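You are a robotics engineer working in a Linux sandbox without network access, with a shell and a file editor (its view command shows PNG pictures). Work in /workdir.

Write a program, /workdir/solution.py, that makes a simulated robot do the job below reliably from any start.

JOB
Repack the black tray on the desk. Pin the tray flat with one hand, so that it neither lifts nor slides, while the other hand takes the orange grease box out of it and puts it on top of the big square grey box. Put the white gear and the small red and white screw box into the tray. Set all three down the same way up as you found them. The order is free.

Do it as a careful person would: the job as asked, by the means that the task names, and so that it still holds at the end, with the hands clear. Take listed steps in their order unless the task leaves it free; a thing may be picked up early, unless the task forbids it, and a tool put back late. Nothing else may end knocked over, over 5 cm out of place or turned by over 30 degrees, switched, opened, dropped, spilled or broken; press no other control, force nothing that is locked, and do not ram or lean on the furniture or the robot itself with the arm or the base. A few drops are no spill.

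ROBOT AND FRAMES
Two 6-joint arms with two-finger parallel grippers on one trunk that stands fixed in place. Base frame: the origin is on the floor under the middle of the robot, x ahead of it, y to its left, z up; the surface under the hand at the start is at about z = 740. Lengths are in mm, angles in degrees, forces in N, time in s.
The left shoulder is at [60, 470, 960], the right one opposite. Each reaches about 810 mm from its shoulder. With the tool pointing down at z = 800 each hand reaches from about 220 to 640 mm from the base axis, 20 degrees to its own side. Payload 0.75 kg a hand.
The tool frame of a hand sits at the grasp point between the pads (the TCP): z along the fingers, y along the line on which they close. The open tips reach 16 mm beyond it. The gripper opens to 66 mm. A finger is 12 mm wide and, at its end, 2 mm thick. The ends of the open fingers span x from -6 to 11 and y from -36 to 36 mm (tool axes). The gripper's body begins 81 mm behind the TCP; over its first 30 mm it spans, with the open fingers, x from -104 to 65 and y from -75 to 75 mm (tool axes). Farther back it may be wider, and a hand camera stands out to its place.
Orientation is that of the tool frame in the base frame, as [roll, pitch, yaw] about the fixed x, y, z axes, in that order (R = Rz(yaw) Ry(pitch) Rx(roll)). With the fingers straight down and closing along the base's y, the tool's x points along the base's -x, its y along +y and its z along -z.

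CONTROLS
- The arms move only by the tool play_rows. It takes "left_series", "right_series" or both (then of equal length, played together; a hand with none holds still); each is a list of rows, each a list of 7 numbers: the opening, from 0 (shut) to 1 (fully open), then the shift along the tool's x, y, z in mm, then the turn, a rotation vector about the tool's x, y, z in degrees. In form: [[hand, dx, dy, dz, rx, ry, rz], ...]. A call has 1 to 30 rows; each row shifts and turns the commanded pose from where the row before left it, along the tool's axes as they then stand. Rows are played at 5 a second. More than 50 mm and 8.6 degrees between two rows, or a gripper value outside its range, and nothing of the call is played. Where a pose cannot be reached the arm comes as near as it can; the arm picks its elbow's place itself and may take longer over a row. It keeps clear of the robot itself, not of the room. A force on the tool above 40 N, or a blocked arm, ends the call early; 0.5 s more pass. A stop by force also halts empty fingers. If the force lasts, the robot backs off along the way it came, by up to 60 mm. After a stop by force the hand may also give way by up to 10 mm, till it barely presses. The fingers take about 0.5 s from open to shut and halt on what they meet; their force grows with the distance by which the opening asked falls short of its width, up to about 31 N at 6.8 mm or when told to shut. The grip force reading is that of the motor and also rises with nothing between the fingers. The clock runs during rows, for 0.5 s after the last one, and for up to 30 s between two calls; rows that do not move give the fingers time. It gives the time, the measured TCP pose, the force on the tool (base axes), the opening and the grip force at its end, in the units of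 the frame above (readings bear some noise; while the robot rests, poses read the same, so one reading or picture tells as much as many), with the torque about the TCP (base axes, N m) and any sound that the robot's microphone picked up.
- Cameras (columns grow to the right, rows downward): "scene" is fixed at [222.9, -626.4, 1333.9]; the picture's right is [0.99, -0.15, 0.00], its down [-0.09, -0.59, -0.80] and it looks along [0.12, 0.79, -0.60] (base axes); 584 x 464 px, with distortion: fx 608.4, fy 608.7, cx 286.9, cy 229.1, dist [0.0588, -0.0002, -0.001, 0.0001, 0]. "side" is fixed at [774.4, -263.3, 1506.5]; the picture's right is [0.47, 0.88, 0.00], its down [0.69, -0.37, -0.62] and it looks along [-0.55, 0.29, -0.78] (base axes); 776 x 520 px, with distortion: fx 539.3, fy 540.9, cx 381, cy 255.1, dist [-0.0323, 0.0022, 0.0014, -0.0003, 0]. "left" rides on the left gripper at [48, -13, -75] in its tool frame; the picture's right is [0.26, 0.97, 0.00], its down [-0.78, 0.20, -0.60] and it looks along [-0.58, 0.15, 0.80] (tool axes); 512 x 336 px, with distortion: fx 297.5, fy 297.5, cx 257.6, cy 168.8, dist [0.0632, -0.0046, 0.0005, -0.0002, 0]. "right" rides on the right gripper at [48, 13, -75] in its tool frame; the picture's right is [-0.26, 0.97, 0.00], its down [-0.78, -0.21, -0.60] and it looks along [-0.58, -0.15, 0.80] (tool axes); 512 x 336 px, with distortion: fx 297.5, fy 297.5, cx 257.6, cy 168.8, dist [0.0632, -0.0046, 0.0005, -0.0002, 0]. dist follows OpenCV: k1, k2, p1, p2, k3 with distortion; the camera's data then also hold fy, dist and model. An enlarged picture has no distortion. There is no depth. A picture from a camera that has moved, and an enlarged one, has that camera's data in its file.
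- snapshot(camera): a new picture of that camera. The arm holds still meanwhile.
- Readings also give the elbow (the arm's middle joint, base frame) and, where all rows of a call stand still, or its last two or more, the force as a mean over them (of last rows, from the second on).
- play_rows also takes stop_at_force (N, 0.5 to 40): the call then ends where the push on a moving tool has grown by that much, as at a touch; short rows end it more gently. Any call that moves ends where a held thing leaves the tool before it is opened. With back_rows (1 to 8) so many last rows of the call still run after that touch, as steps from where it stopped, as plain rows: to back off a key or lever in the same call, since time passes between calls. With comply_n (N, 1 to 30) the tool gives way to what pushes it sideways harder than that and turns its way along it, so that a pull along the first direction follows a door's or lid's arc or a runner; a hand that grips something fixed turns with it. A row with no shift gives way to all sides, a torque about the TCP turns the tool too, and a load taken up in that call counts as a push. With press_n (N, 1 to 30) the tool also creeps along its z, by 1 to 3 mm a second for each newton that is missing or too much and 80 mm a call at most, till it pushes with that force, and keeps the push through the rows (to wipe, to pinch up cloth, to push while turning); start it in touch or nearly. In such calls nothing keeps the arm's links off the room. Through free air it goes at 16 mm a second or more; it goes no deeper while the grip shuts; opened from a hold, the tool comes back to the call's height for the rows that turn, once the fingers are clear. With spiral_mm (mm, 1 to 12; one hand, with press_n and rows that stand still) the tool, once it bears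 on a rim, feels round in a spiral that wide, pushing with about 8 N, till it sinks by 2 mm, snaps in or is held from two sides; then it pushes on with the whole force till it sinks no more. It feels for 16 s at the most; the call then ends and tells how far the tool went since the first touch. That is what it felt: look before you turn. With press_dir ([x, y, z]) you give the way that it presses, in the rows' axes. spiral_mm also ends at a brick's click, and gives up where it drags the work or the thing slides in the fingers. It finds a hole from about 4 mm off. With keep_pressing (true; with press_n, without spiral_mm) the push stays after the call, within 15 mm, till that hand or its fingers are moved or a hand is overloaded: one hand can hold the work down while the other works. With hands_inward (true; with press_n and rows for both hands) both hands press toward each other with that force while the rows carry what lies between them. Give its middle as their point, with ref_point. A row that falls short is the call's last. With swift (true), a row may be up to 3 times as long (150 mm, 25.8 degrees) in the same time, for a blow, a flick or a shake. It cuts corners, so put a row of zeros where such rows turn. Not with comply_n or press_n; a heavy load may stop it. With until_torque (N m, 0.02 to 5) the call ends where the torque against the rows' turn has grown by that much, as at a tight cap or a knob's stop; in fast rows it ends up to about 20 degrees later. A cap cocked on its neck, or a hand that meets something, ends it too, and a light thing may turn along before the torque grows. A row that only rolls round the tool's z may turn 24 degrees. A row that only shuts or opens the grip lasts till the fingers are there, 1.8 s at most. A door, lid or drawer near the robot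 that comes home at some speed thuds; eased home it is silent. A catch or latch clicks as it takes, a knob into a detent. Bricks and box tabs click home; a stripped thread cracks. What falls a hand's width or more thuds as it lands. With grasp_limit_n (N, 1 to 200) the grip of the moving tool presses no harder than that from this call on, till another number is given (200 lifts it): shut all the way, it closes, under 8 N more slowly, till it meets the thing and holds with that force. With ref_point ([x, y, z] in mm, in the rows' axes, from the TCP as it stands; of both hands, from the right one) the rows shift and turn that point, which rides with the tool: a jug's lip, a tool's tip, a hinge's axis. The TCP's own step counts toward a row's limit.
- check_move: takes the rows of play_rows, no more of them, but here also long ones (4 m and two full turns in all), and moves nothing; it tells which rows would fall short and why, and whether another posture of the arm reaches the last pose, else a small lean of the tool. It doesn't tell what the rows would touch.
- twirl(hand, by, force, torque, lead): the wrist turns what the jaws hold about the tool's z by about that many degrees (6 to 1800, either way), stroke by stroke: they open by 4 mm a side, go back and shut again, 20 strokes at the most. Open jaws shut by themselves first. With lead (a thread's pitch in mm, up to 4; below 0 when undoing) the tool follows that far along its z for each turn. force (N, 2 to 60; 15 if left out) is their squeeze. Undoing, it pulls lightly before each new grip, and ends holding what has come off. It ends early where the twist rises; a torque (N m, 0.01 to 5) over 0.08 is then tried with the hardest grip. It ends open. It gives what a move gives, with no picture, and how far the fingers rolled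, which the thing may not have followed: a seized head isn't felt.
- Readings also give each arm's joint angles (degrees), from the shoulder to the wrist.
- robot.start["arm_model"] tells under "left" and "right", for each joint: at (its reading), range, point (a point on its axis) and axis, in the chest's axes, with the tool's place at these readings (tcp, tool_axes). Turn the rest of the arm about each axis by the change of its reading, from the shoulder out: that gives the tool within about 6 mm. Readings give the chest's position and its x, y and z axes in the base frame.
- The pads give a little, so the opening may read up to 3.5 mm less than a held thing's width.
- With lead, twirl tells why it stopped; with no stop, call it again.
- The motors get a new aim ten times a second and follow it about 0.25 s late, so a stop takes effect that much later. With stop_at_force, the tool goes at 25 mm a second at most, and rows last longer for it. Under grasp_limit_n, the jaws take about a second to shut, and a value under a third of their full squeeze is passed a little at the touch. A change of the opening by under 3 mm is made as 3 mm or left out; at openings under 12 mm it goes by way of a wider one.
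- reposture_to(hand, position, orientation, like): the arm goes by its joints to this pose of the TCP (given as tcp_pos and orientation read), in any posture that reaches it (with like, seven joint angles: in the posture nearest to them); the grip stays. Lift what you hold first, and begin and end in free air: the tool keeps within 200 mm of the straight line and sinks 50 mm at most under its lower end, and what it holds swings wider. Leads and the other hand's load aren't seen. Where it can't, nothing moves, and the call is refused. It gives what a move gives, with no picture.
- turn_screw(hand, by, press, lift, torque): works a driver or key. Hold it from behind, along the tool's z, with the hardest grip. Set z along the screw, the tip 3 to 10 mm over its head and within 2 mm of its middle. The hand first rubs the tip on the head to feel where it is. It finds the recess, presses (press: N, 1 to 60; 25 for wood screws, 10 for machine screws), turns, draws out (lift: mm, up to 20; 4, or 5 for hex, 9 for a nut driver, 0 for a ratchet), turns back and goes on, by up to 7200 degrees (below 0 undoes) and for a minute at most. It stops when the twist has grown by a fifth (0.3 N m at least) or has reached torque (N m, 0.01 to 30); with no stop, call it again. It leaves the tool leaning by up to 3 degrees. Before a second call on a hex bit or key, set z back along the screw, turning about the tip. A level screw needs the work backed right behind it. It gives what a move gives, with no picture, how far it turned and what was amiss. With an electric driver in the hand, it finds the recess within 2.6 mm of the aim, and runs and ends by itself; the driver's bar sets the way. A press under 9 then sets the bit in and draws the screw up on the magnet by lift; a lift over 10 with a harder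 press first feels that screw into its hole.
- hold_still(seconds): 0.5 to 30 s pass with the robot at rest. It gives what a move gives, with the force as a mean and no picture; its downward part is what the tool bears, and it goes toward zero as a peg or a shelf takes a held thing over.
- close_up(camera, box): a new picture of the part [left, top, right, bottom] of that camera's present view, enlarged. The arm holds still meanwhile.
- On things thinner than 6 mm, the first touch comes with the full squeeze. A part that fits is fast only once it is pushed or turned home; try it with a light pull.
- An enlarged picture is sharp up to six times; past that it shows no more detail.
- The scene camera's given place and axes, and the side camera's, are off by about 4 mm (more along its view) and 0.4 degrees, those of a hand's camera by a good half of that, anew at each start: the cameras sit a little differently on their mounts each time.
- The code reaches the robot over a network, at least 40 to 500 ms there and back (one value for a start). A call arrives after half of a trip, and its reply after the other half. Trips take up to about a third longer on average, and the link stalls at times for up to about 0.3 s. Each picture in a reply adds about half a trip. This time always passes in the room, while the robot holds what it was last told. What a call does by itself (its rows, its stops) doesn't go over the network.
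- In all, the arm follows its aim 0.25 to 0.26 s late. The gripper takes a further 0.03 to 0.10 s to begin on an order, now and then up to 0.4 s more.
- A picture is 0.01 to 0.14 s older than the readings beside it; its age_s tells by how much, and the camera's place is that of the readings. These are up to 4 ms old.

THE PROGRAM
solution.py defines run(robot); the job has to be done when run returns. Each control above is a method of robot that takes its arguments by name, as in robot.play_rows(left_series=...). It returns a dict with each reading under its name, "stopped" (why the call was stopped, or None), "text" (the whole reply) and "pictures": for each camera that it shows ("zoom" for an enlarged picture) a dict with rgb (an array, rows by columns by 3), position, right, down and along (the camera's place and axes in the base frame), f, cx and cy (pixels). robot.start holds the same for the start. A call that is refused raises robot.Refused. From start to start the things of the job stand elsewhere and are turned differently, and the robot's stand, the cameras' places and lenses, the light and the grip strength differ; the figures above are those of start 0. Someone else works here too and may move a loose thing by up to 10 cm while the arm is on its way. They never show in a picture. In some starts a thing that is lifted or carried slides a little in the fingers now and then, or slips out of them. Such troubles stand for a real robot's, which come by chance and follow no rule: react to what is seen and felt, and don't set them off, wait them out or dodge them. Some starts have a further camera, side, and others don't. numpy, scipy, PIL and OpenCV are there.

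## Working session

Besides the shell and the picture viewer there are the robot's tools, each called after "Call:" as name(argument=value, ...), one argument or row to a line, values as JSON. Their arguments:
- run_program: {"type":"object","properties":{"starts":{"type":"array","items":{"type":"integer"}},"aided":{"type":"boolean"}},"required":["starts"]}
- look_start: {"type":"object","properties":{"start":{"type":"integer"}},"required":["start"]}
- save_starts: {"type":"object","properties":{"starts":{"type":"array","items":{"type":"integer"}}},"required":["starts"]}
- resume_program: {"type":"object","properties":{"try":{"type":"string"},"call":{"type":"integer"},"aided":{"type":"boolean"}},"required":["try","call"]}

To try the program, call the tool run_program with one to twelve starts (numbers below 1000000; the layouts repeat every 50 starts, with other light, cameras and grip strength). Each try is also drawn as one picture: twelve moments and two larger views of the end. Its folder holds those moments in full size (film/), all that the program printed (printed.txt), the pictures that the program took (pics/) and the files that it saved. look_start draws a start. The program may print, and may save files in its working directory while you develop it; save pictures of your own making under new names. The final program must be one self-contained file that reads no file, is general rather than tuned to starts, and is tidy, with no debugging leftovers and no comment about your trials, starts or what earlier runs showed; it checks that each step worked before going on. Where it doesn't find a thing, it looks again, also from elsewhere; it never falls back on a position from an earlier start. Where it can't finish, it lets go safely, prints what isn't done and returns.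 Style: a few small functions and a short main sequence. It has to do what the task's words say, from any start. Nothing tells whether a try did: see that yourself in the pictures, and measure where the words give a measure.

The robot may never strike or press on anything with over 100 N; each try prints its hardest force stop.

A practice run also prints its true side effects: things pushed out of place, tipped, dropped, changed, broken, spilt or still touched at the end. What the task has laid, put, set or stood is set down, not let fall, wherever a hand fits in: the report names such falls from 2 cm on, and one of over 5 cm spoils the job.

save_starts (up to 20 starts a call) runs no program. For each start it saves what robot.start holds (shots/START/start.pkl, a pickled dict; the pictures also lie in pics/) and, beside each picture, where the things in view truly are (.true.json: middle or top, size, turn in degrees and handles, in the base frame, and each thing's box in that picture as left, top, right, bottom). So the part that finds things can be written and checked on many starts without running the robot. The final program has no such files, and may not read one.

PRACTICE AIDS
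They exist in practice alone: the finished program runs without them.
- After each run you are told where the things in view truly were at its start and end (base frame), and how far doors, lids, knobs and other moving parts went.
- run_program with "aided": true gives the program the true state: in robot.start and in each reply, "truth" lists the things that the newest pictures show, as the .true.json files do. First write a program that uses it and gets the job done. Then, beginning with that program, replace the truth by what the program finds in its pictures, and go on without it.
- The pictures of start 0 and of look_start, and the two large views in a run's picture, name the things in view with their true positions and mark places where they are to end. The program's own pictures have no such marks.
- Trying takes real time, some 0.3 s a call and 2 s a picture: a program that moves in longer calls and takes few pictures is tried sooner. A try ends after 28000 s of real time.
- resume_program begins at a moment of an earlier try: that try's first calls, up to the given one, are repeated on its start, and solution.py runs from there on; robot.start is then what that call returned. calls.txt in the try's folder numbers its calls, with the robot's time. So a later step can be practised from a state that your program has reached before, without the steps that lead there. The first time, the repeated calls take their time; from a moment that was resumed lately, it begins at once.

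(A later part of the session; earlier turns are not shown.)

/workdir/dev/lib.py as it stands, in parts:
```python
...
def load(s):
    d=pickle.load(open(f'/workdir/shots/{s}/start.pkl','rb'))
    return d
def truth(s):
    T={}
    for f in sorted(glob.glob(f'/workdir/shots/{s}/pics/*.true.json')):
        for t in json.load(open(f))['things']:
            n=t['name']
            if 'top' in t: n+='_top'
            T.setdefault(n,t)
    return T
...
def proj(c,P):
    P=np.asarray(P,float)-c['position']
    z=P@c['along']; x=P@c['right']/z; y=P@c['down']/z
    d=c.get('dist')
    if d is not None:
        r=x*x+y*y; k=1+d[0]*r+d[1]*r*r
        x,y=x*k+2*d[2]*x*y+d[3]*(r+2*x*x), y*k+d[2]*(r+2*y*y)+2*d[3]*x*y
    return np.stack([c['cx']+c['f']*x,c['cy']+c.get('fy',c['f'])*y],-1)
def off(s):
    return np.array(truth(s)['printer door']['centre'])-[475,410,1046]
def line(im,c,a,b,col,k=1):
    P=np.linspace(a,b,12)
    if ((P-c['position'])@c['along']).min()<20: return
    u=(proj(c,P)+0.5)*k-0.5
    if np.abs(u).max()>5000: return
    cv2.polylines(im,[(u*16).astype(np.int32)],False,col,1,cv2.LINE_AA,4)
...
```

View /workdir/dev/v.png

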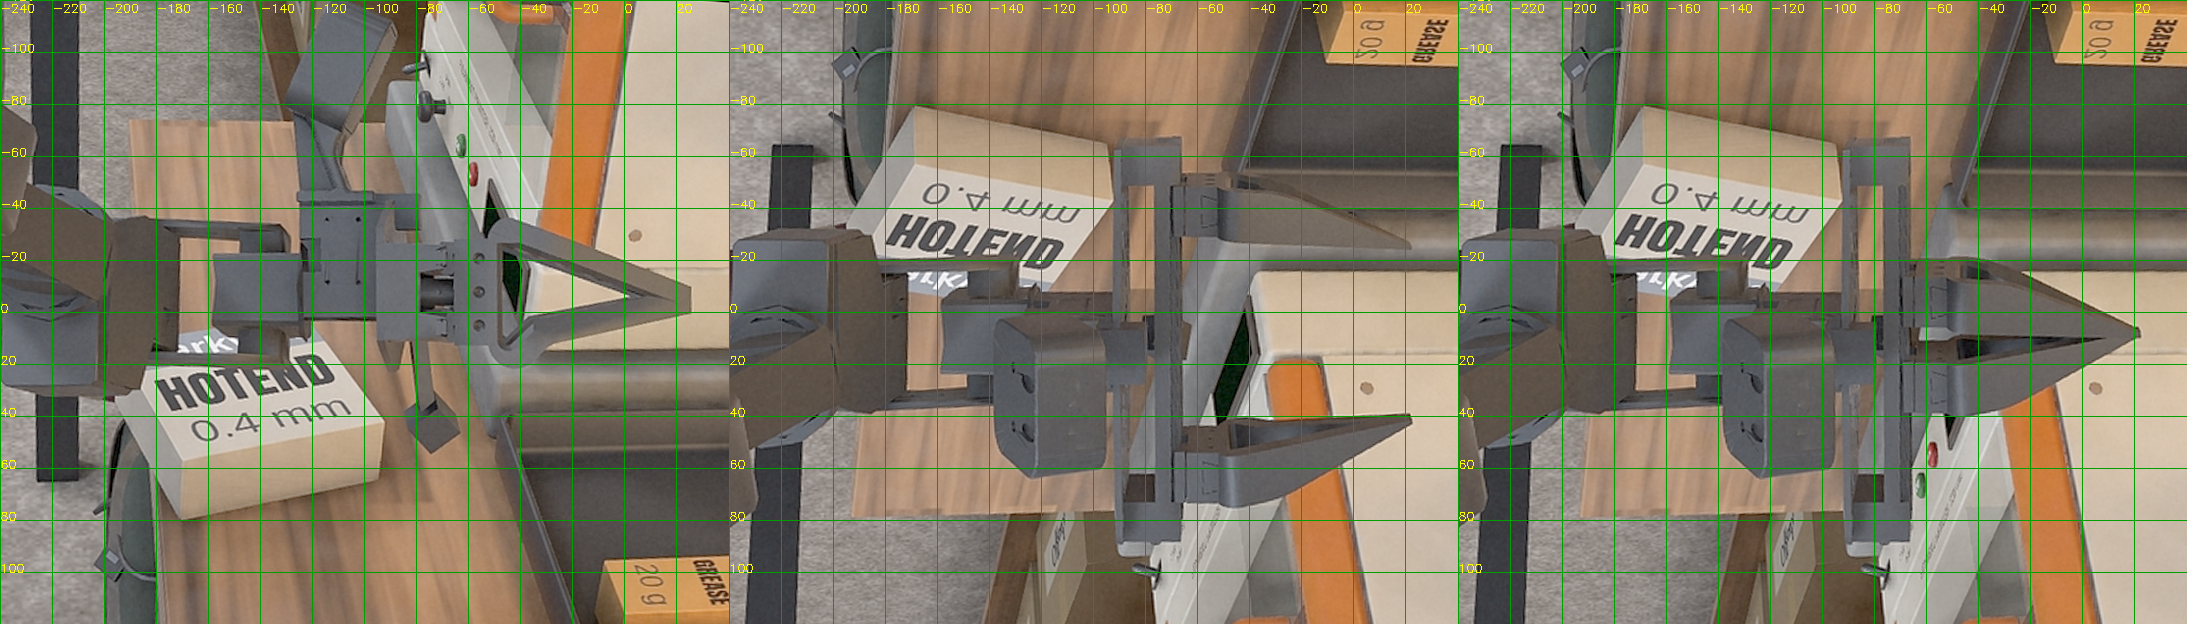

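```bash
cd /workdir/dev; cat > kin.py <<'E'
import numpy as np
from scipy.spatial.transform import Rotation as Rot
SIDE={'left':-1,'right':1}
UPPER,FORE,TOOL,KINK=305.85,300.,200.,11.23
LO=np.array([-20,-60,36,-140,12,-165]);HI=np.array([120,66,150,140,120,165])
def rot(axes,*a):
    a=np.stack(np.broadcast_arrays(*a),-1)
    return Rot.from_euler(axes,a.reshape(-1,len(axes)),degrees=True).as_matrix().reshape(a.shape[:-1]+(3,3))
def attitude(az,tilt,lean=0,spin=0):
    return rot('ZXY',az,lean,180-np.asarray(tilt))@rot('Z',spin)
def shoulder(h): return np.array([60.,-470*SIDE[h],960])
def fk(h,q):
    s=SIDE[h]; q=np.asarray(q,float)
    elbow=shoulder(h)+UPPER*rot('ZY',s*q[...,0],q[...,1]+KINK)[...,2]
    F=rot('ZY',s*q[...,0],q[...,1]+q[...,2])
    R=F@rot('ZYZ',s*q[...,3],q[...,4],s*q[...,5])
    return elbow+FORE*F[...,2]+TOOL*R[...,2],R,elbow
def ik(h,p,R):
    s=SIDE[h]; w=p-TOOL*R[...,2]-shoulder(h); d=np.linalg.norm(w,axis=-1)
    ac=lambda c:np.degrees(np.arccos(np.clip(c,-1,1))); at=lambda y,x:np.degrees(np.arctan2(y,x))
    az=at(w[...,1],w[...,0])
    q2=ac(w[...,2]/d)-ac((UPPER**2+d*d-FORE**2)/(2*UPPER*d))-KINK
    q3=ac((d*d-UPPER**2-FORE**2)/(2*UPPER*FORE))+KINK
    W=np.swapaxes(rot('ZY',az,q2+q3),-1,-2)@R
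    return np.stack([s*az,q2,q3,s*at(W[...,1,2],W[...,0,2]),ac(W[...,2,2]),s*at(W[...,2,1],-W[...,2,0])],-1)
def ok(q): return ((q>LO)&(q<HI)).all(-1)
def hand_balls(h,w):
    B=[]
    for s in(4,13,24,38,55,72):
        r=1.5+.18*s
        B+=[(a*(5.5+.25*s-r),b*(w/2+r),16-s,r) for a in(-1,1) for b in(-1,1)]
    B+=[(-2,y,-89,23) for y in(-56,-28,0,28,56)]
    B+=[(50,13*SIDE[h],-82,13),(30,13*SIDE[h],-86,9),(-88,-10,-117,27),(-88,10,-117,27),(-52,0,-120,22),(-12,0,-122,32),(0,0,-160,34),(0,0,-205,42)]
    return np.array(B,float)
def balls(h,q,w,load=None):
    p,R,e=fk(h,q); B=hand_balls(h,w)
    if load is not None: B=np.vstack([B,load])
    c=p[...,None,:]+B[:,:3]@np.swapaxes(R,-1,-2)
    wr=p-TOOL*R[...,2]
    t=np.linspace(0,1,7)[:-1,None]
    arm=np.concatenate([e[...,None,:]*(1-t)+wr[...,None,:]*t, shoulder(h)*(1-t)+e[...,None,:]*t],-2)
    return np.concatenate([c,arm],-2),np.r_[B[:,3],[45,40,36,34,34,40],[50]*6]
def sdf(c,blk):
    x,y,yaw,a,b,z0,z1,r,wall=blk
    l=np.abs((c[...,:2]-[x,y])@rot('Z',yaw)[:2,:2])-[a/2-r,b/2-r]
    d=np.linalg.norm(np.maximum(l,0),axis=-1)+np.minimum(l.max(-1),0)-r
    if wall: d=np.abs(d+wall/2)-wall/2
    v=np.maximum(z0-c[...,2],c[...,2]-z1)
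    return np.hypot(np.maximum(d,0),np.maximum(v,0))+np.minimum(np.maximum(d,v),0)
def clear(B,blks,sel=slice(None)):
    c,r=B; c=c[...,sel,:]; r=r[sel]
    return np.min([(sdf(c,b)-r).min(-1) for b in blks],0)
def apart(A,B):
    a=(A[0].reshape(-1,len(A[1]),3)-[400,0,850]).astype(np.float32); b=(B[0].reshape(-1,len(B[1]),3)-[400,0,850]).astype(np.float32)
    bb=b.reshape(-1,3); out=[]
    for x in a:
        d=np.sqrt(np.maximum((x*x).sum(1)[:,None]+(bb*bb).sum(1)-2*x@bb.T,0))-A[1][:,None].astype(np.float32)
        out.append((d.min(0).reshape(len(b),-1)-B[1]).min(1))
    return np.array(out)
def room(o):
    def bx(x0,x1,y0,y1,z0,z1,r=0): return ((x0+x1)/2+o[0],(y0+y1)/2+o[1],0,x1-x0,y1-y0,z0,z1,r,0)
    return [bx(472,850,243,575,700,1300),bx(436,480,276,294,985,1105),bx(455,870,226,595,700,782),bx(450,480,380,575,700,840),
      bx(637,833,-22,174,700,905,98),bx(680,790,21,131,700,1130,55),bx(340,500,-390,-230,700,960,80),bx(330,600,-920,-250,700,900,80),bx(275,380,-330,-205,700,790,40),
      (-35,0,0,430,1230,783,833,0,0)]
E
cat > feas.py <<'E'
from lib import *; from kin import *
import sys,time
d=load(0)
for h in SIDE:
    q=np.delete(d[h+'_joint angles'],2); p,R,e=fk(h,q); print(p.round(1),d[h+'_tcp_pos'],e.round(),ik(h,p,R).round(1),q, np.degrees(Rot.from_matrix(R.T@Rot.from_euler('xyz',d[h+'_orientation'],degrees=True).as_matrix()).magnitude()))
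def grid(*a): return [g.ravel() for g in np.meshgrid(*a,indexing='ij')]
def blk(t,wall=0,r=0): return (*t['centre'][:2],t['yaw'],*t['size'][:2],*t['foot_top_z'],r,wall)
for s in range(50):
    t0=time.time()
    T=truth(s); RM=room(off(s)); g=T['grease box']; tr=T['tool tray']; hb=T['hotend box']
    desk=(0,0,0,3000,3000,0,745,0,0)
    loose=[blk(hb),blk(T['screw box']),blk(T['printed gear'],0,25)]
    trb=blk(tr,4,10)
    res=[]
    for take,pin in(('left','right'),('right','left')):
        az,tilt,lean,al=grid([g['yaw']+90,g['yaw']-90],np.arange(-50,56,5),np.arange(-20,21,5),[-24,-12,0,12,24])
        R=attitude(az,tilt,lean)
        tip=np.array([*g['centre'][:2],766.])+al[:,None]*rot('Z',az)[...,0]
        p=tip-16*R[...,2]
        q=ik(take,p,R); B=balls(take,q,54)
        cl=np.minimum(clear(B,RM),clear(B,loose+[trb,desk],slice(12,None))+10)
        sc=np.minimum(cl,30)-np.abs(lean)*.8-np.abs(al)*.15-np.abs(tilt)*.08
        sc[~ok(q)|(cl<5)]=-99
        i=np.argsort(-sc)[:60]; i=i[sc[i]>-99]
        if not len(i): res.append(take+' none'); continue
        # pins
        side,u,da,pt,sp=grid(range(4),np.linspace(-1,1,7),[-45,-30,-15,0,15,30,45],[45,52],[0,90,-90,45,-45])
        inw=tr['yaw']+90*side; ha=np.where(side%2,85,97.5); hb_=np.where(side%2,97.5,85)
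        F=rot('Z',inw); c=np.array([*tr['centre'][:2],772.])-ha[:,None]*F[...,0]+(u*(hb_-18))[:,None]*F[...,1]
        Rp=attitude(inw+da,pt,0,sp); pp=c-6*Rp[...,2]+[0,0,6]
        qp=ik(pin,pp,Rp); Bp=balls(pin,qp,0)
        clp=np.minimum(clear(Bp,RM),clear(Bp,loose+[desk],slice(8,None))+5)
        j=np.flatnonzero(ok(qp)&(clp>10))
        if not len(j): res.append(take+' nopin'); continue
        A=apart((B[0][i],B[1]),(Bp[0][j],Bp[1]))
        S=sc[i][:,None]+np.minimum(A,40)+np.minimum(clp[j],20)*.5
        a,b=np.unravel_index(S.argmax(),S.shape); a_,b_=i[a],j[b]
        res.append('%s az%4d t%3d l%3d al%3d cl%3d | pin %s az%4d t%d sp%3d cl%3d | gap %3d'%(take[0],(az[a_]+180)%360-180,tilt[a_],lean[a_],al[a_],cl[a_],(c[b_]-tr['centre'])[:2].round(),(inw[b_]+da[b_]+180)%360-180,pt[b_],sp[b_],clp[b_],A[a,b]))
    print('%2d'%s,tr['centre'][:2],' || '.join(res))
E
python3 feas.py | awk 'NR<=2 || !seen[$2 $3 $5 $6 $7 $8]++'
```

```text
[ 321.3  149.1 1023.7] [321.3, 148.9, 1024.0] [ 134.  379. 1243.] [50.8 11.3 82.3  0.1 87.2 50.7] [50.8 11.3 82.3  0.1 87.2 50.7] 0.13657168565012753
[ 330.9 -125.8 1014.7] [330.8, -125.5, 1015.0] [ 147. -359. 1231.] [51.8 16.2 77.   0.  87.5 51.7] [51.8 16.2 77.   0.  87.5 51.7] 0.06095847900515503
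 0 [540.0, 67.0] l az-180 t-25 l  5 al 24 cl 30 | pin [ 67. -98.] az  60 t45 sp 45 cl 17 | gap  38 || r az   0 t 30 l  0 al-24 cl 25 | pin [-85.  53.] az -30 t45 sp  0 cl 16 | gap  44
 1 [540.0, 117.0] l az-180 t-15 l  5 al-24 cl 33 | pin [-67. -97.] az  75 t52 sp  0 cl 17 | gap  30 || r az-180 t-30 l-15 al 24 cl 16 | pin [-85.  53.] az -15 t45 sp-90 cl 20 | gap  44
 2 [490.0, 117.0] l az   0 t 15 l  0 al  0 cl 30 | pin [-85.  26.] az  30 t52 sp-90 cl 24 | gap  28 || r az   0 t 15 l 15 al-12 cl 21 | pin [-85.   0.] az -30 t45 sp 45 cl 20 | gap  49
 3 [490.0, 117.0] l az-180 t  5 l  5 al  0 cl 35 | pin [-67. -97.] az  75 t52 sp 90 cl 18 | gap  32 || r az-180 t-30 l -5 al 24 cl 22 | pin [-85.  80.] az -15 t45 sp  0 cl 17 | gap  48
 4 [540.0, 167.0] l az   0 t 15 l -5 al  0 cl 30 | pin [-85. -80.] az  30 t52 sp  0 cl 36 | gap  24 || right none
12 [540.0, 117.0] l az   0 t 15 l  0 al  0 cl 30 | pin [-85.   0.] az  30 t52 sp-90 cl 29 | gap  24 || r az   0 t 30 l 15 al-24 cl 16 | pin [-85.  53.] az -15 t45 sp  0 cl 20 | gap  48
13 [540.0, 124.0] l az 179 t -5 l-20 al  0 cl 11 | pin [ 43. -98.] az  44 t45 sp  0 cl 28 | gap  40 || right none
20 [490.0, 167.0] l az-180 t 15 l  0 al 12 cl 30 | pin [-85. -80.] az  45 t52 sp-45 cl 22 | gap  36 || r az   0 t 35 l 20 al-24 cl 12 | pin [-85.  53.] az -15 t45 sp  0 cl 33 | gap  45
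27 [459.0, 106.0] l az -89 t 10 l 20 al  0 cl 30 | pin [-96. -69.] az -14 t45 sp 45 cl 25 | gap  59 || r az  91 t 35 l-20 al-24 cl 19 | pin [-96. -69.] az -14 t45 sp  0 cl 22 | gap  64
28 [467.0, 118.0] l az  -3 t  5 l  0 al  0 cl 30 | pin [-89. -75.] az  -3 t52 sp  0 cl 36 | gap  41 || r az  -3 t 25 l  5 al-12 cl 24 | pin [-83.  31.] az -18 t52 sp  0 cl 30 | gap  42
30 [472.0, 125.0] l az  -3 t  5 l  0 al  0 cl 24 | pin [-89. -75.] az  -3 t52 sp  0 cl 25 | gap  40 || r az  -3 t 30 l  5 al-24 cl 22 | pin [-82.  57.] az -18 t45 sp  0 cl 16 | gap  39
33 [525.0, 101.0] l az -91 t 10 l  0 al  0 cl 31 | pin [-99. -65.] az  29 t52 sp 45 cl 20 | gap  45 || r az -91 t-40 l  0 al 24 cl 20 | pin [-97.  46.] az -16 t45 sp 45 cl 16 | gap  47
39 [475.0, 119.0] l az 176 t  0 l-20 al  0 cl 17 | pin [  60. -102.] az  41 t45 sp-90 cl 37 | gap  42 || right none
44 [478.0, 125.0] l az   3 t 15 l  0 al  0 cl 30 | pin [-85.  -4.] az  18 t52 sp-90 cl 14 | gap  42 || r az   3 t 35 l  5 al  0 cl 19 | pin [-86.  22.] az -27 t45 sp  0 cl 16 | gap  41
47 [520.0, 65.0] l az -89 t  5 l 20 al-12 cl 24 | pin [-96. -69.] az -14 t45 sp 45 cl 31 | gap  60 || right none
```

```bash
cd /workdir/dev; cat > tops.py <<'E'
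from lib import *; from kin import rot
out=[]
for n,z,half in[('hotend box',780,70),('grease box',778,70),('screw box',768,70),('printed gear',756,70),('tool tray',772,120)]:
    L=[]
    k=400/(2*half); a=(np.arange(400)-199.5)/k; X,Y=np.meshgrid(a,-a)
    for s in range(60):
        t=truth(s)[n]; R=rot('Z',t['yaw'])
        P=np.array([*t['centre'][:2],z])+X[...,None]*R[:,0]+Y[...,None]*R[:,1]
        for cn in('scene','side'):
            c=load(s)['pictures'][cn]; u=proj(c,P).astype(np.float32)
            L.append(cv2.remap(c['rgb'],u[...,0],u[...,1],cv2.INTER_LINEAR))
    L=np.array(L); m=np.median(L,0).astype(np.float32)
    if n!='tool tray':
      for it in range(2):
        A=[]
        for im in L:
            w=int(t['size'][0]*k/2)+6;h=int(t['size'][1]*k/2)+6; w=min(w,170);h=min(h,170)
            sc=cv2.matchTemplate(im.astype(np.float32),m[200-h:200+h,200-w:200+w],cv2.TM_CCOEFF_NORMED); _,v,_,l=cv2.minMaxLoc(sc)
            dd=np.array([l[0]+w-200,l[1]+h-200])
            if v>0.6 and np.abs(dd).max()<45: A.append(np.roll(im,-dd[::-1],(0,1)))
        m=np.median(A,0).astype(np.float32)
    m=m.astype(np.uint8); pickle.dump(m,open(n.split()[0]+'.pkl','wb'))
    m=m[:,:,::-1].copy()
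    for v in range(-half,half+1,10):
        cv2.line(m,(int(200+v*k),0),(int(200+v*k),6 if v else 14),(0,255,0)); cv2.line(m,(0,int(200+v*k)),(6 if v else 14,int(200+v*k)),(0,255,0))
    out.append(m)
cv2.imwrite('v.png',np.hstack(out))
E
python3 tops.py
```

```text
(no output)
```

View /workdir/dev/v.png

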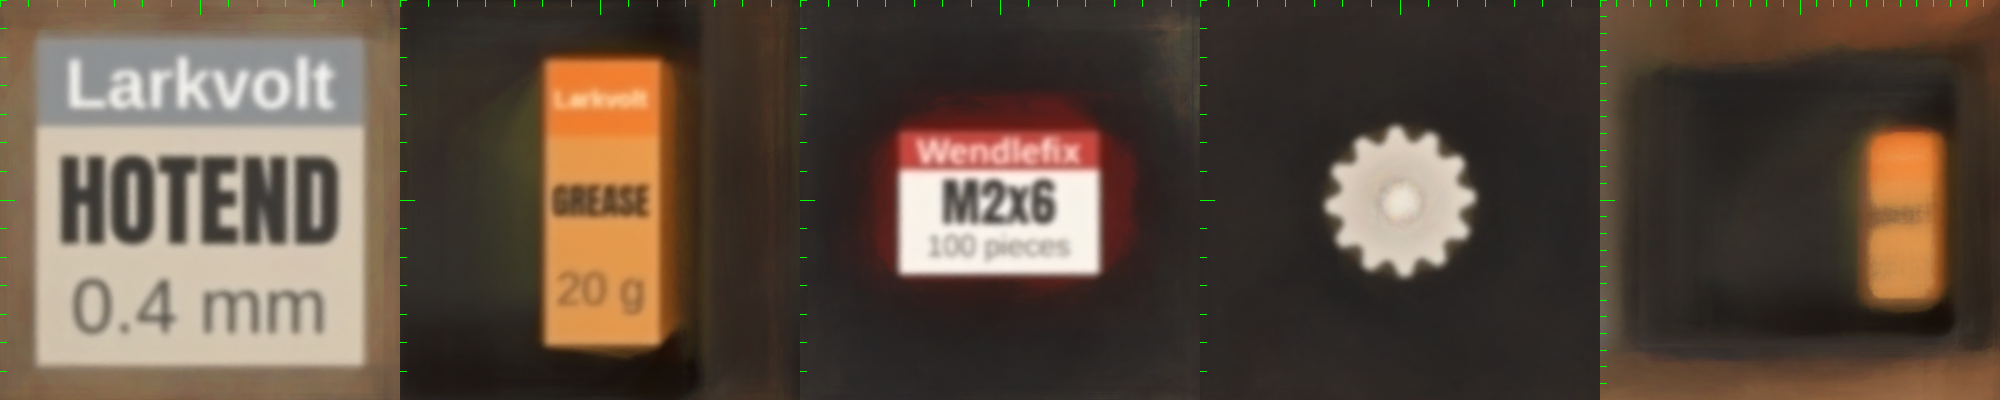

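```bash
cd /workdir/dev; cat > vis.py <<'E'
import cv2
import numpy as np
from dataclasses import dataclass, replace
from scipy.spatial.transform import Rotation
from kin import rot
DESK=740.

@dataclass
class Block:
    """An upright prism with rounded corners, hollow if it has a wall."""
    size: tuple
    x: float=0.
    y: float=0.
    yaw: float=0.
    foot: float=DESK
    corner: float=0.
    wall: float=0.
    name: str=''
    @property
    def top(self): return self.foot+self.size[2]
    def at(self,z): return np.array([self.x,self.y,z])
    def distance(self,p):
        q=np.abs((p[...,:2]-[self.x,self.y])@rot('Z',self.yaw)[:2,:2])-np.array(self.size[:2])/2+self.corner
        d=np.linalg.norm(np.maximum(q,0),axis=-1)+np.minimum(q.max(-1),0)-self.corner
        if self.wall: d=np.abs(d+self.wall/2)-self.wall/2
        v=np.maximum(self.foot-p[...,2],p[...,2]-self.top)
        return np.hypot(np.maximum(d,0),np.maximum(v,0))+np.minimum(np.maximum(d,v),0)

TRAY=Block((195,170,32),corner=10,wall=4,name='tray')
GREASE=Block((40,100,34),foot=744,name='grease box')
GREY=Block((115,115,40),name='grey box')
SCREWS=Block((70,50,25),foot=743,name='screw box')
GEAR=Block((52,52,12),foot=743,corner=26,name='gear')
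LABELS={'grey box':[(58,-58,58,(212,200,180)),(58,26,58,(142,146,150)),(47,32,49,(190,190,190)),(49,-15,15,(100,95,88)),(44,-46,-28,(180,170,153))],
 'grease box':[(20,-50,50,(232,155,80)),(20,22,50,(243,130,52)),(17,-6,6,(125,90,55)),(15,-38,-25,(205,140,78))],
 'screw box':[(35,-25,25,(245,240,230)),(35,11,25,(210,100,95)),(20,-8,8,(125,122,118)),(25,-19,-12,(210,205,197))]}

def outline(t):
    """The outline of a thing in its own axes, as pairs of points."""
    if t.name=='gear':
        a=np.radians(np.arange(0,360,30)[:,None]+[-10,-3.5,3.5,10]).ravel()
        v=np.tile([20.5,26,26,20.5],12)[:,None]*np.c_[np.cos(a),np.sin(a)]
        return v,np.roll(v,-1,0)
    pieces=[]
    for k in range(4):
        a,b=t.size[k%2]/2,t.size[1-k%2]/2-t.corner
        s=np.linspace(-b,b,int(b/5)+1)
        v=np.c_[np.full_like(s,a),s]@rot('Z',90*k)[:2,:2].T
        pieces.append((v[:-1],v[1:]))
    return tuple(np.vstack(p) for p in zip(*pieces))

def paint(t,xy):
    x,y=xy[...,0],xy[...,1]
    d=replace(t,x=0,y=0,yaw=0,foot=-500,size=(*t.size[:2],1000),wall=0).distance(np.dstack([xy,0*x]))
    if t.name=='tray':
        return np.where(d[...,None]<0,[40,38,38],[125,90,65]),(d>-13)&(d<9)
    if t.name=='gear':
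        return np.where(d[...,None]<-2.5,[220,212,200],[50,48,48]),d<8
    rgb=np.zeros(x.shape+(3,))
    for w,y0,y1,c in LABELS[t.name]:
        rgb[(np.abs(x)<=w)&(y>=y0)&(y<=y1)]=c
    return rgb,d<-1.5

def tone(rgb): return np.log(np.asarray(rgb,np.float32)+25)

class View:
    def __init__(self,pic):
        self.pic=pic; self.image=cv2.GaussianBlur(tone(pic['rgb']),(0,0),0.7)
        self.eye=np.array(pic['position'],float); self.axes=np.array([pic['right'],pic['down'],pic['along']]).T
        self.pivot=self.eye; self.doubt=(0.4,4.); self.balls=None
    def pixels(self,p):
        c=(p-self.eye)@self.axes; u=c[...,:2]/np.maximum(c[...,2:],1)
        r=np.minimum((u*u).sum(-1,keepdims=True),3); k=self.pic['dist']
        return u*(1+k[0]*r+k[1]*r*r)*[self.pic['f'],self.pic['fy']]+[self.pic['cx'],self.pic['cy']]
    def sample(self,u):
        flat=u.reshape(len(u),-1,2).astype(np.float32)
        return cv2.remap(self.image,flat,None,cv2.INTER_LINEAR,borderMode=cv2.BORDER_REPLICATE).reshape(u.shape[:-1]+(3,))
    def sees(self,p,blocks=()):
        u=self.pixels(p); ok=((u>3)&(u<np.array(self.image.shape[1::-1])-4)).all(-1)
        d=self.eye-p; n=np.linalg.norm(d,axis=-1,keepdims=True); d=d/n
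        for b in blocks:
            ok&=b.distance(p[...,None,:]+np.arange(3,90,3.)[:,None]*d[...,None,:]).min(-1)>-0.2
        if self.balls is not None:
            c,r=self.balls; c=c-self.eye; s=-d@c.T
            ok&=~(((c*c).sum(1)-s*s<r*r)&(s>r)&(s<n)).any(-1)
        return ok

def correlate(img,seen,pat,mask):
    """Normalised correlation over the seen part of the pattern, brightness taken out and colour cast damped."""
    f=lambda a,k:cv2.filter2D(a.astype(np.float32),-1,k.astype(np.float32),borderType=cv2.BORDER_CONSTANT)
    n=f(seen,mask)+1e-3
    img=img*seen[...,None]; pat=pat*mask[...,None]
    mi=np.dstack([f(img[...,c],mask) for c in range(3)])/n[...,None]
    mp=np.dstack([f(seen,pat[...,c]) for c in range(3)])/n[...,None]
    cov=sum(f(img[...,c],pat[...,c]) for c in range(3))/n-(mi*mp).sum(-1)
    vi=f((img**2).sum(-1),mask)/n-(mi**2).sum(-1)
    vp=f(seen,(pat**2).sum(-1))/n-(mp**2).sum(-1)
    hue=(mi-mp).var(-1)
    miss=vi+vp-2*cov+HUE*hue
    return np.clip(1-miss/(np.abs(vi+vp)+HUE*hue+0.01),0,1)*np.clip(n/mask.sum()/0.7,0,1)
HUE=1.0
def search(view,t,reach,yaws,step=2.5):
    r=int(np.hypot(*t.size[:2])/2/step)+4; n=int(reach/step)+r
    g=lambda k:np.dstack(np.meshgrid(*[np.arange(-k,k+1)*step]*2))
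    ground=g(n)+[t.x,t.y]; maps=[]
    for z in([t.foot,t.top] if t.wall else [t.top]):
        p=np.dstack([ground,np.full(ground.shape[:2],z)])
        maps.append((cv2.GaussianBlur(view.sample(view.pixels(p)),(0,0),0.8)-4.5,view.sees(p)))
    S=[]
    for yaw in yaws:
        rgb,mask=paint(t,g(r)@rot('Z',yaw)[:2,:2])
        S.append(np.mean([correlate(*m,tone(rgb)-4.5,mask) for m in maps],0)[r:-r,r:-r])
    S=np.array(S); k,i,j=np.unravel_index(S.argmax(),S.shape)
    search.S=S; search.ground=ground[r:-r,r:-r]
    return replace(t,x=ground[i+r,j+r,0],y=ground[i+r,j+r,1],yaw=yaws[k]),S.max()
E
cat > t_coarse.py <<'E'
from lib import *; import vis; from vis import *
import sys,time
from multiprocessing import Pool
cv2.setNumThreads(1)
NAMES={'tool tray':TRAY,'grease box':GREASE,'hotend box':GREY,'screw box':SCREWS,'printed gear':GEAR}
def one(s):
    d=load(s);T=truth(s);out=[]
    for cn in('scene',):
        v=View(d['pictures'][cn])
        for n,t in NAMES.items():
            yaws=[0] if t is GEAR else np.arange(0,180 if t is TRAY else 360,6 if t is TRAY else 12)
            t0=time.time()
            b,sc=search(v,replace(t,x=420,y=60),330,yaws,3)
            c=np.array(T[n]['centre'][:2]); e=np.array([b.x,b.y])-c
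            dist=np.linalg.norm(search.ground-c,axis=-1); M=search.S.max(0)
            out.append((s,cn,n,e,M[dist<25].max(),M[dist>40].max(),time.time()-t0))
    return out
R=sum(Pool(2).map(one,range(60)),[])
for n in NAMES:
    L=[r for r in R if r[2]==n]; a=np.array([r[4:] for r in L]); e=np.array([np.linalg.norm(r[3]) for r in L])
    print(n,'true',np.percentile(a[:,0],[0,5,50]).round(2),'false',np.percentile(a[:,1],[50,95,100]).round(2),'t',a[:,2].mean().round(2),'err',np.percentile(e,[50,90,100]).round(),'bad',[(r[0],round(float(r[4]),2),round(float(r[5]),2)) for r in L if r[4]<r[5]+.05])
E
time python3 t_coarse.py
```

```text
tool tray true [0.12 0.24 0.34] false [0.34 0.4  0.43] t 4.5 err [ 42. 294. 411.] bad [(1, 0.26, 0.3), (2, 0.3, 0.36), (3, 0.34, 0.33), (4, 0.39, 0.4), (5, 0.4, 0.37), (6, 0.25, 0.31), (7, 0.36, 0.33), (9, 0.26, 0.32), (10, 0.27, 0.31), (11, 0.43, 0.4), (12, 0.38, 0.37), (13, 0.4, 0.43), (14, 0.27, 0.31), (15, 0.25, 0.32), (16, 0.37, 0.36), (17, 0.32, 0.33), (18, 0.34, 0.35), (19, 0.29, 0.33), (20, 0.12, 0.25), (21, 0.24, 0.29), (23, 0.24, 0.34), (24, 0.33, 0.36), (25, 0.26, 0.27), (26, 0.37, 0.34), (27, 0.26, 0.42), (28, 0.33, 0.34), (31, 0.25, 0.3), (32, 0.29, 0.34), (34, 0.33, 0.3), (35, 0.32, 0.34), (36, 0.34, 0.38), (37, 0.15, 0.31), (39, 0.36, 0.39), (40, 0.35, 0.37), (41, 0.31, 0.3), (43, 0.35, 0.4), (46, 0.27, 0.33), (50, 0.28, 0.33), (52, 0.3, 0.37), (53, 0.36, 0.37), (54, 0.39, 0.39), (55, 0.37, 0.36), (56, 0.36, 0.32), (58, 0.4, 0.42), (59, 0.32, 0.29)]
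grease box true [0.22 0.4  0.61] false [0.51 0.6  0.63] t 2.54 err [  8. 222. 345.] bad [(1, 0.41, 0.63), (2, 0.48, 0.52), (4, 0.56, 0.56), (6, 0.25, 0.53), (9, 0.56, 0.6), (13, 0.59, 0.61), (15, 0.54, 0.52), (16, 0.5, 0.49), (19, 0.45, 0.63), (20, 0.51, 0.5), (23, 0.51, 0.49), (24, 0.6, 0.57), (31, 0.54, 0.5), (37, 0.46, 0.52), (43, 0.55, 0.6), (46, 0.52, 0.6), (49, 0.22, 0.39), (50, 0.57, 0.57), (51, 0.26, 0.58), (52, 0.54, 0.59), (59, 0.5, 0.58)]
hotend box true [0.26 0.36 0.84] false [0.64 0.71 0.72] t 1.74 err [  7. 101. 554.] bad [(4, 0.64, 0.61), (8, 0.34, 0.71), (11, 0.56, 0.65), (12, 0.27, 0.56), (27, 0.59, 0.6), (30, 0.26, 0.7), (33, 0.36, 0.67), (45, 0.49, 0.68)]
screw box true [0.68 0.7  0.76] false [0.65 0.69 0.74] t 2.49 err [  6.  14. 270.] bad [(9, 0.7, 0.7), (16, 0.73, 0.69), (17, 0.69, 0.67), (43, 0.68, 0.65), (58, 0.72, 0.7)]
printed gear true [0.68 0.81 0.89] false [0.66 0.71 0.72] t 0.1 err [ 6. 14. 18.] bad []
real	6m2.149s
user	11m6.268s
sys	0m1.645s
```

```bash
cd /workdir/dev; cat > cols.py <<'E'
from lib import *; from kin import rot
import collections
C=collections.defaultdict(list)
for s in range(60):
    T=truth(s); o=off(s)
    def loc(n,x,y,z): t=T[n]; return np.array([*t['centre'][:2],z])+rot('Z',t['yaw'])@[x,y,0]
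    pts={'grease':loc('grease box',0,-15,778),'gr stripe':loc('grease box',0,40,778),'grey':loc('hotend box',0,-21,780),'grey stripe':loc('hotend box',0,42,780),'gear':loc('printed gear',0,0,760),'tray':loc('tool tray',-20,0,744),
     'wood1':o+[330,30,740],'wood2':o+[420,150,740],'wood3':o+[400,300,740],'wood4':o+[640,0,740],'wood5':o+[780,-60,740],'mat':o+[520,-130,743],'ruler':o+[540,-58,747],'plinth':o+[540,228,765],'screw':loc('screw box',0,-12,768),'stand':o+[660,76,903],'printer':o+[560,245,880]}
    for cn in('scene','side'):
        c=load(s)['pictures'][cn]
        for n,p in pts.items():
            u=proj(c,p).round().astype(int)
            if (u>5).all() and (u<np.array(c['rgb'].shape[1::-1])-5).all():
                C[n].append(np.median(c['rgb'][u[1]-2:u[1]+3,u[0]-2:u[0]+3].reshape(-1,3),0))
        t=T['screw box']; R=rot('Z',t['yaw']); v=R.T@(c['position']-t['centre']); p=loc('screw box',np.sign(v[0])*35,0,755) if abs(v[0])>abs(v[1]) else loc('screw box',0,np.sign(v[1])*25,755)
        u=proj(c,p).round().astype(int); pa=c['rgb'][u[1]-4:u[1]+5,u[0]-4:u[0]+5].reshape(-1,3).astype(float)
        if len(pa): C['red'].append(pa[np.argsort(pa[:,0]/(pa[:,1]+10))[-10]])
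for n,l in C.items():
    l=np.array(l,np.float32); hsv=cv2.cvtColor(l[None]/255,cv2.COLOR_RGB2HSV)[0]; hsv[:,0]=(hsv[:,0]+90)%360-90
    pc=lambda a:np.percentile(a,[3,15,50,85,97]).round(2)
    print('%-11s'%n,'H',pc(hsv[:,0]).round(),'S',pc(hsv[:,1]),'V',pc(hsv[:,2]))
E
python3 cols.py
```

```text
grease      H [27. 29. 30. 32. 34.] S [0.53 0.6  0.65 0.69 0.71] V [0.56 0.77 0.88 0.97 1.  ]
gr stripe   H [ 21.  23.  25.  28. 112.] S [0.14 0.58 0.73 0.82 0.87] V [0.24 0.83 0.93 0.99 1.  ]
grey        H [26. 32. 37. 43. 57.] S [0.07 0.11 0.15 0.21 0.24] V [0.24 0.71 0.81 0.91 0.97]
grey stripe H [  0.  25.  89. 210. 229.] S [0.01 0.02 0.04 0.1  0.27] V [0.2  0.56 0.69 0.86 0.95]
gear        H [  0.  27.  37.  60. 149.] S [0.   0.02 0.08 0.22 0.41] V [0.38 0.73 0.93 1.   1.  ]
tray        H [-13.  17.  28. 180. 240.] S [0.01 0.02 0.14 0.34 0.42] V [0.16 0.18 0.22 0.31 0.36]
wood1       H [ 5. 20. 24. 31. 51.] S [0.05 0.29 0.44 0.57 0.63] V [0.3  0.43 0.54 0.66 0.86]
wood2       H [ 21.  23.  26.  30. 178.] S [0.02 0.23 0.51 0.59 0.65] V [0.16 0.42 0.57 0.68 0.85]
wood3       H [ 19.  23.  26.  34. 208.] S [0.05 0.15 0.37 0.51 0.58] V [0.18 0.37 0.54 0.7  0.82]
wood4       H [  4.  20.  26.  30. 205.] S [0.08 0.29 0.38 0.56 0.81] V [0.1  0.16 0.2  0.26 0.49]
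mat         H [ 22.  24.  28.  32. 210.] S [0.16 0.24 0.3  0.39 0.61] V [0.15 0.18 0.21 0.26 0.36]
ruler       H [28. 31. 33. 37. 49.] S [0.16 0.49 0.58 0.62 0.65] V [0.22 0.83 0.93 1.   1.  ]
plinth      H [ 20.  28.  33.  52. 186.] S [0.04 0.1  0.3  0.38 0.69] V [0.09 0.17 0.27 0.61 0.77]
screw       H [  0.  26.  37.  60. 151.] S [0.   0.02 0.05 0.1  0.15] V [0.51 0.73 0.88 0.98 1.  ]
stand       H [ 17.  21.  22.  35. 213.] S [0.03 0.15 0.59 0.62 0.83] V [0.17 0.29 0.45 0.51 0.56]
printer     H [14. 32. 35. 38. 57.] S [0.05 0.2  0.35 0.4  0.53] V [0.19 0.41 0.74 0.84 0.96]
red         H [1. 2. 4. 6. 8.] S [0.75 0.8  0.85 0.93 0.95] V [0.25 0.36 0.44 0.53 0.61]
wood5       H [  0.  22.  27.  42. 210.] S [0.   0.06 0.69 0.76 0.85] V [0.19 0.27 0.73 0.88 1.  ]
```

```bash
cd /workdir/dev; python3 - <<'E'
s=open('vis.py').read()
s=s[:s.index('def correlate')]
s=s.replace('''    def sample(self,u):
        flat=u.reshape(len(u),-1,2).astype(np.float32)
        return cv2.remap(self.image,flat,None,cv2.INTER_LINEAR,borderMode=cv2.BORDER_REPLICATE).reshape(u.shape[:-1]+(3,))''','''    def sample(self,u):
        flat=u.reshape(len(u),-1,2).astype(np.float32)
        return cv2.remap(self.image,flat,None,cv2.INTER_LINEAR,borderMode=cv2.BORDER_REPLICATE).reshape(u.shape[:-1]+(3,))''')
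s=s.replace("self.image=cv2.GaussianBlur(tone(pic['rgb']),(0,0),0.7)","self.image=cv2.GaussianBlur(pic['rgb'].astype(np.float32),(0,0),0.7)*np.float32(np.clip(225/np.percentile(pic['rgb'][...,0],98),1,1.4))")
s+='''
def ramp(v,a,b): return np.clip((v-a)/(b-a),0,1)
def colours(rgb):
    r,g,b=np.moveaxis(rgb,-1,0); v=rgb.max(-1); s=1-rgb.min(-1)/(v+1)
    return {'pale':ramp(v,95,165)*ramp(s,.42,.25),'red':ramp((r-g)/(r+20),.35,.5)*ramp((g-b)/(r+20),.17,.1),
      'orange':ramp(r-b,65,135)*ramp(g/(r+1),.35,.45),'black':ramp(r,105,60)*ramp(r-b,40,18)}
HUES={'tray':('black','orange'),'grease box':('orange',),'grey box':('pale',),'screw box':('pale','red'),'gear':('pale',)}
def spread(a,k): return cv2.filter2D(a.astype(np.float32),-1,(k/k.sum()).astype(np.float32),borderType=cv2.BORDER_CONSTANT)
def candidates(view,t,reach,count=3,step=3):
    r=int(np.hypot(*t.size[:2])/2/step)+4; n=int(reach/step)+r
    square=lambda k:np.dstack(np.meshgrid(*[np.arange(-k,k+1.)*step]*2,0))[...,:3]
    ground=square(n)+t.at(0); maps=[]
    for z in(t.top,t.foot if t.wall else t.top-10):
        p=ground+[0,0,z]; c=colours(view.sample(view.pixels(p)))
        maps.append(np.where(view.sees(p),np.minimum(sum(c[h] for h in HUES[t.name]),1),1.01))
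    hull=np.min(maps,0); hull[hull>1]=0.35
    red=ramp(spread(c['red'],np.ones((2*r,2*r))),0,.04)
    yaws=np.arange(0,{'gear':1,'grey box':90}.get(t.name,180),6)
    S=[]
    for yaw in yaws:
        d=replace(t,x=0,y=0,yaw=yaw,wall=0,foot=-500,size=(*t.size[:2],1000)).distance(square(r))
        S.append(spread(hull,(d<0)*np.exp(d/25))-spread(hull,(d>0)&(d<10)))
    S=np.array(S)*(red if t.name=='screw box' else 1)
    S=S[:,r:-r,r:-r]; ground=ground[r:-r,r:-r]
    candidates.S=S.copy();candidates.ground=ground;candidates.hull=hull
    out=[]
    for _ in range(count):
        k,i,j=np.unravel_index(S.argmax(),S.shape)
        out.append((replace(t,x=ground[i,j,0],y=ground[i,j,1],yaw=yaws[k]),S[k,i,j]))
        S[:,np.linalg.norm(ground-ground[i,j],axis=-1)<25]=-1
    return out
'''
open('vis.py','w').write(s)
E
cat > t_coarse.py <<'E'
from lib import *; import vis; from vis import *; import kin
import sys,time
from multiprocessing import Pool
cv2.setNumThreads(1)
NAMES={'tool tray':TRAY,'grease box':GREASE,'hotend box':GREY,'screw box':SCREWS,'printed gear':GEAR}
def robot_balls(d):
    B=[kin.balls(h,np.delete(d[h+'_joint angles'],2),d[h+'_gripper_width']) for h in kin.SIDE]
    return np.vstack([b[0] for b in B]),np.hstack([b[1] for b in B])
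def one(s):
    d=load(s);T=truth(s);out=[]
    for cn in('scene',):
        v=View(d['pictures'][cn]); v.balls=robot_balls(d)
        for n,t in NAMES.items():
            t0=time.time()
            if t is TRAY: g=T['grease box']['centre']; C=candidates(v,replace(t,x=g[0],y=g[1]),90)
            else: C=candidates(v,replace(t,x=420,y=60),330)
            c=np.array(T[n]['centre'][:2]); b=C[0][0]; e=np.array([b.x,b.y])-c
            per={'hotend box':90,'printed gear':.01}.get(n,180)
            dist=np.linalg.norm(candidates.ground[...,:2]-c,axis=-1); M=candidates.S.max(0)
            out.append((s,cn,n,e,M[dist<25].max(),M[dist>40].max(),time.time()-t0,abs((b.yaw-T[n]['yaw']+per/2)%per-per/2)))
    return out
if __name__=='__main__':
  R=sum(Pool(2).map(one,range(60)),[])
  for n in NAMES:
    L=[r for r in R if r[2]==n]; a=np.array([r[4:] for r in L]); e=np.array([np.linalg.norm(r[3]) for r in L])
    print(n,'true',np.percentile(a[:,0],[0,5,50]).round(2),'false',np.percentile(a[:,1],[50,95,100]).round(2),'t',a[:,2].mean().round(2),'err',np.percentile(e,[50,90,100]).round(),'yaw',np.percentile(a[:,3],[50,90,100]).round(),'bad',[(r[0],round(float(r[4]),2),round(float(r[5]),2)) for r in L if r[4]<r[5]+.05])
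E
export OMP_NUM_THREADS=1 OPENBLAS_NUM_THREADS=1; time python3 t_coarse.py
```

```text
tool tray true [0.14 0.19 0.55] false [0.3  0.4  0.49] t 0.21 err [ 13.  24. 118.] yaw [ 0.  6. 90.] bad [(1, 0.18, 0.25), (2, 0.14, 0.24), (14, 0.35, 0.34), (19, 0.22, 0.25), (20, 0.14, 0.24), (37, 0.19, 0.23)]
grease box true [0.51 0.52 0.71] false [0.45 0.54 0.59] t 0.5 err [  7.  18. 374.] yaw [ 0.  1. 86.] bad [(6, 0.51, 0.47), (39, 0.52, 0.56), (49, 0.51, 0.59)]
hotend box true [0.24 0.27 0.47] false [0.34 0.49 0.56] t 0.28 err [ 13. 362. 565.] yaw [ 2. 22. 36.] bad [(3, 0.35, 0.35), (4, 0.38, 0.42), (5, 0.25, 0.34), (9, 0.24, 0.5), (17, 0.3, 0.45), (26, 0.39, 0.36), (27, 0.33, 0.34), (30, 0.31, 0.32), (35, 0.34, 0.32), (36, 0.41, 0.44), (39, 0.42, 0.46), (40, 0.36, 0.36), (41, 0.25, 0.46), (43, 0.4, 0.37), (44, 0.27, 0.34), (47, 0.34, 0.49), (50, 0.3, 0.53), (54, 0.34, 0.38), (55, 0.27, 0.4), (59, 0.58, 0.56)]
screw box true [0.36 0.44 0.5 ] false [0.28 0.46 0.56] t 0.48 err [14. 23. 91.] yaw [ 4. 89. 90.] bad [(1, 0.48, 0.46), (6, 0.44, 0.56), (8, 0.36, 0.47), (55, 0.44, 0.39)]
printed gear true [0.26 0.43 0.6 ] false [0.48 0.53 0.56] t 0.15 err [  8.  40. 467.] yaw [0. 0. 0.] bad [(11, 0.55, 0.53), (15, 0.55, 0.53), (20, 0.46, 0.42), (29, 0.37, 0.38), (34, 0.49, 0.45), (37, 0.51, 0.46), (38, 0.35, 0.53), (42, 0.43, 0.45), (44, 0.56, 0.56), (48, 0.26, 0.42), (49, 0.51, 0.52), (56, 0.54, 0.53), (57, 0.55, 0.51)]
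real	0m53.005s
user	1m25.900s
sys	0m9.137s
```

```bash
cd /workdir/dev; python3 - <<'E'
s=open('vis.py').read()
s=s[:s.index('def ramp')]
a=s.index('def paint'); b=s.index('def tone')
s=s[:a]+s[b:]
s+='''
LABELS={'grey box':[(58,-58,58,(212,200,180)),(58,26,58,(142,146,150)),(47,32,49,(190,190,190)),(49,-15,15,(100,95,88)),(44,-46,-28,(180,170,153))],
 'grease box':[(20,-50,50,(232,155,80)),(20,22,50,(243,130,52)),(17,-6,6,(125,90,55)),(15,-38,-25,(205,140,78))],
 'screw box':[(35,-25,25,(245,240,230)),(35,11,25,(210,100,95)),(20,-8,8,(125,122,118)),(25,-19,-12,(210,205,197))],
 'gear':[(26,-26,26,(225,218,205))],'tray':[(98,-85,85,(48,45,45))]}
MIX={'grey box':(0,.5,.5),'grease box':(1,0,-.5),'screw box':(0,1,0),'gear':(0,.5,.5),'tray':(1,0,0)}
def paint(t,p):
    x,y=p[...,0],p[...,1]
    d=replace(t,x=0,y=0,yaw=0,foot=-500,size=(*t.size[:2],1000),wall=0).distance(p)+2.5*(t.name=='gear')
    rgb=np.zeros(p.shape)
    for w,y0,y1,c in LABELS[t.name]:
        rgb[(np.abs(x)<=w)&(y>=y0)&(y<=y1)]=c
    rgb[d>0]=(125,90,65) if t.wall else (80,70,60)
    return rgb,d
def spread(a,k): return cv2.filter2D(a.astype(np.float32),-1,k.astype(np.float32),borderType=cv2.BORDER_CONSTANT)
def match(a,seen,b,mask):
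    n=spread(seen,mask)+1e-3; a=a*seen; b=b*mask
    ma,mb=spread(a,mask)/n,spread(seen,b)/n
    va,vb=spread(a*a,mask)/n-ma**2,spread(seen,b*b)/n-mb**2
    return (spread(a,b)/n-ma*mb)/np.sqrt((np.abs(va)+.1*np.abs(vb))*np.abs(vb)+1e-5)*np.minimum(n/mask.sum()/.7,1)
def hue(rgb):
    l=np.log(rgb+25); return l[...,0]-l[...,1]+1j*(l[...,1]-l[...,2])
def candidates(view,t,reach,count=3,step=3):
    r=int(np.hypot(*t.size[:2])/2/step)+3; n=int(reach/step)+r
    square=lambda k:np.dstack(np.meshgrid(*[np.arange(-k,k+1.)*step]*2,0))[...,:3]
    ground=square(n)+t.at(0); maps=[]
    for z in((t.foot,t.top) if t.wall else (t.top,)):
        p=ground+[0,0,z]; rgb=cv2.GaussianBlur(view.sample(view.pixels(p)),(0,0),0.6); seen=view.sees(p)
        maps.append((np.sqrt(np.abs(rgb@MIX[t.name]))-10,seen))
    yaws=np.arange(0,{'gear':1,'tray':180}.get(t.name,360),5 if t.wall else 10)
    S=[]
    for yaw in yaws:
        pat,d=paint(t,square(r)@rot('Z',yaw)); mask=(d<7)&(d>(-12 if t.wall else -99))
        sig=cv2.GaussianBlur(np.sqrt(pat@MIX[t.name]),(0,0),0.7)-10
        s=np.mean([match(*m,sig,mask) for m in maps],0)
        k=(d<-2)&mask
        mean=spread(rgb*seen[...,None],k)/(spread(seen,k)[...,None]+1e-3); want=pat[k].mean(0)
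        off=np.log((np.abs(mean)+25)/(want+25))
        S.append(s*np.exp(-off.var(-1)/.2**2-(off.mean(-1)/.8)**2))
    S=np.array(S)[:,r:-r,r:-r]; ground=ground[r:-r,r:-r]
    candidates.S=S.copy();candidates.ground=ground
    out=[]
    for _ in range(count):
        k,i,j=np.unravel_index(S.argmax(),S.shape)
        out.append((replace(t,x=ground[i,j,0],y=ground[i,j,1],yaw=yaws[k]),S[k,i,j]))
        S[:,np.linalg.norm(ground-ground[i,j],axis=-1)<25]=-1
    return out
'''
open('vis.py','w').write(s)
E
export OMP_NUM_THREADS=1 OPENBLAS_NUM_THREADS=1; time python3 t_coarse.py
```

```text
tool tray true [0.07 0.12 0.26] false [0.25 0.34 0.35] t 1.34 err [32. 68. 79.] yaw [ 5. 85. 90.] bad [(0, 0.28, 0.23), (1, 0.13, 0.24), (2, 0.12, 0.26), (3, 0.28, 0.26), (4, 0.27, 0.32), (5, 0.34, 0.3), (6, 0.18, 0.28), (7, 0.28, 0.26), (9, 0.17, 0.21), (10, 0.15, 0.25), (11, 0.26, 0.24), (13, 0.37, 0.34), (14, 0.16, 0.31), (15, 0.22, 0.25), (16, 0.31, 0.3), (17, 0.25, 0.26), (18, 0.23, 0.25), (19, 0.12, 0.21), (20, 0.07, 0.1), (21, 0.16, 0.21), (23, 0.16, 0.28), (24, 0.23, 0.28), (25, 0.17, 0.21), (26, 0.32, 0.29), (29, 0.24, 0.22), (31, 0.19, 0.25), (32, 0.23, 0.25), (34, 0.16, 0.18), (35, 0.26, 0.26), (36, 0.23, 0.27), (37, 0.11, 0.11), (39, 0.36, 0.35), (40, 0.29, 0.28), (41, 0.25, 0.26), (42, 0.3, 0.28), (43, 0.19, 0.22), (44, 0.22, 0.19), (46, 0.2, 0.21), (49, 0.3, 0.28), (50, 0.16, 0.19), (51, 0.35, 0.35), (52, 0.16, 0.2), (53, 0.28, 0.27), (54, 0.33, 0.31), (55, 0.28, 0.28), (56, 0.26, 0.29), (58, 0.3, 0.35), (59, 0.18, 0.24)]
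grease box true [0.55 0.62 0.77] false [0.57 0.67 0.68] t 2.31 err [  7.  15. 271.] yaw [ 0.  1. 10.] bad [(22, 0.71, 0.66), (34, 0.68, 0.64), (39, 0.62, 0.65), (48, 0.72, 0.68), (51, 0.55, 0.61)]
hotend box true [0.53 0.63 0.74] false [0.43 0.54 0.57] t 1.63 err [ 6. 13. 21.] yaw [3. 4. 6.] bad []
screw box true [0.78 0.8  0.87] false [0.6  0.64 0.65] t 2.23 err [ 6. 13. 18.] yaw [3. 5. 7.] bad []
printed gear true [0.55 0.7  0.84] false [0.63 0.66 0.68] t 0.19 err [  7.  15. 178.] yaw [0. 0. 0.] bad [(38, 0.6, 0.64), (48, 0.55, 0.61)]
real	4m6.793s
user	7m16.851s
sys	0m18.412s
```

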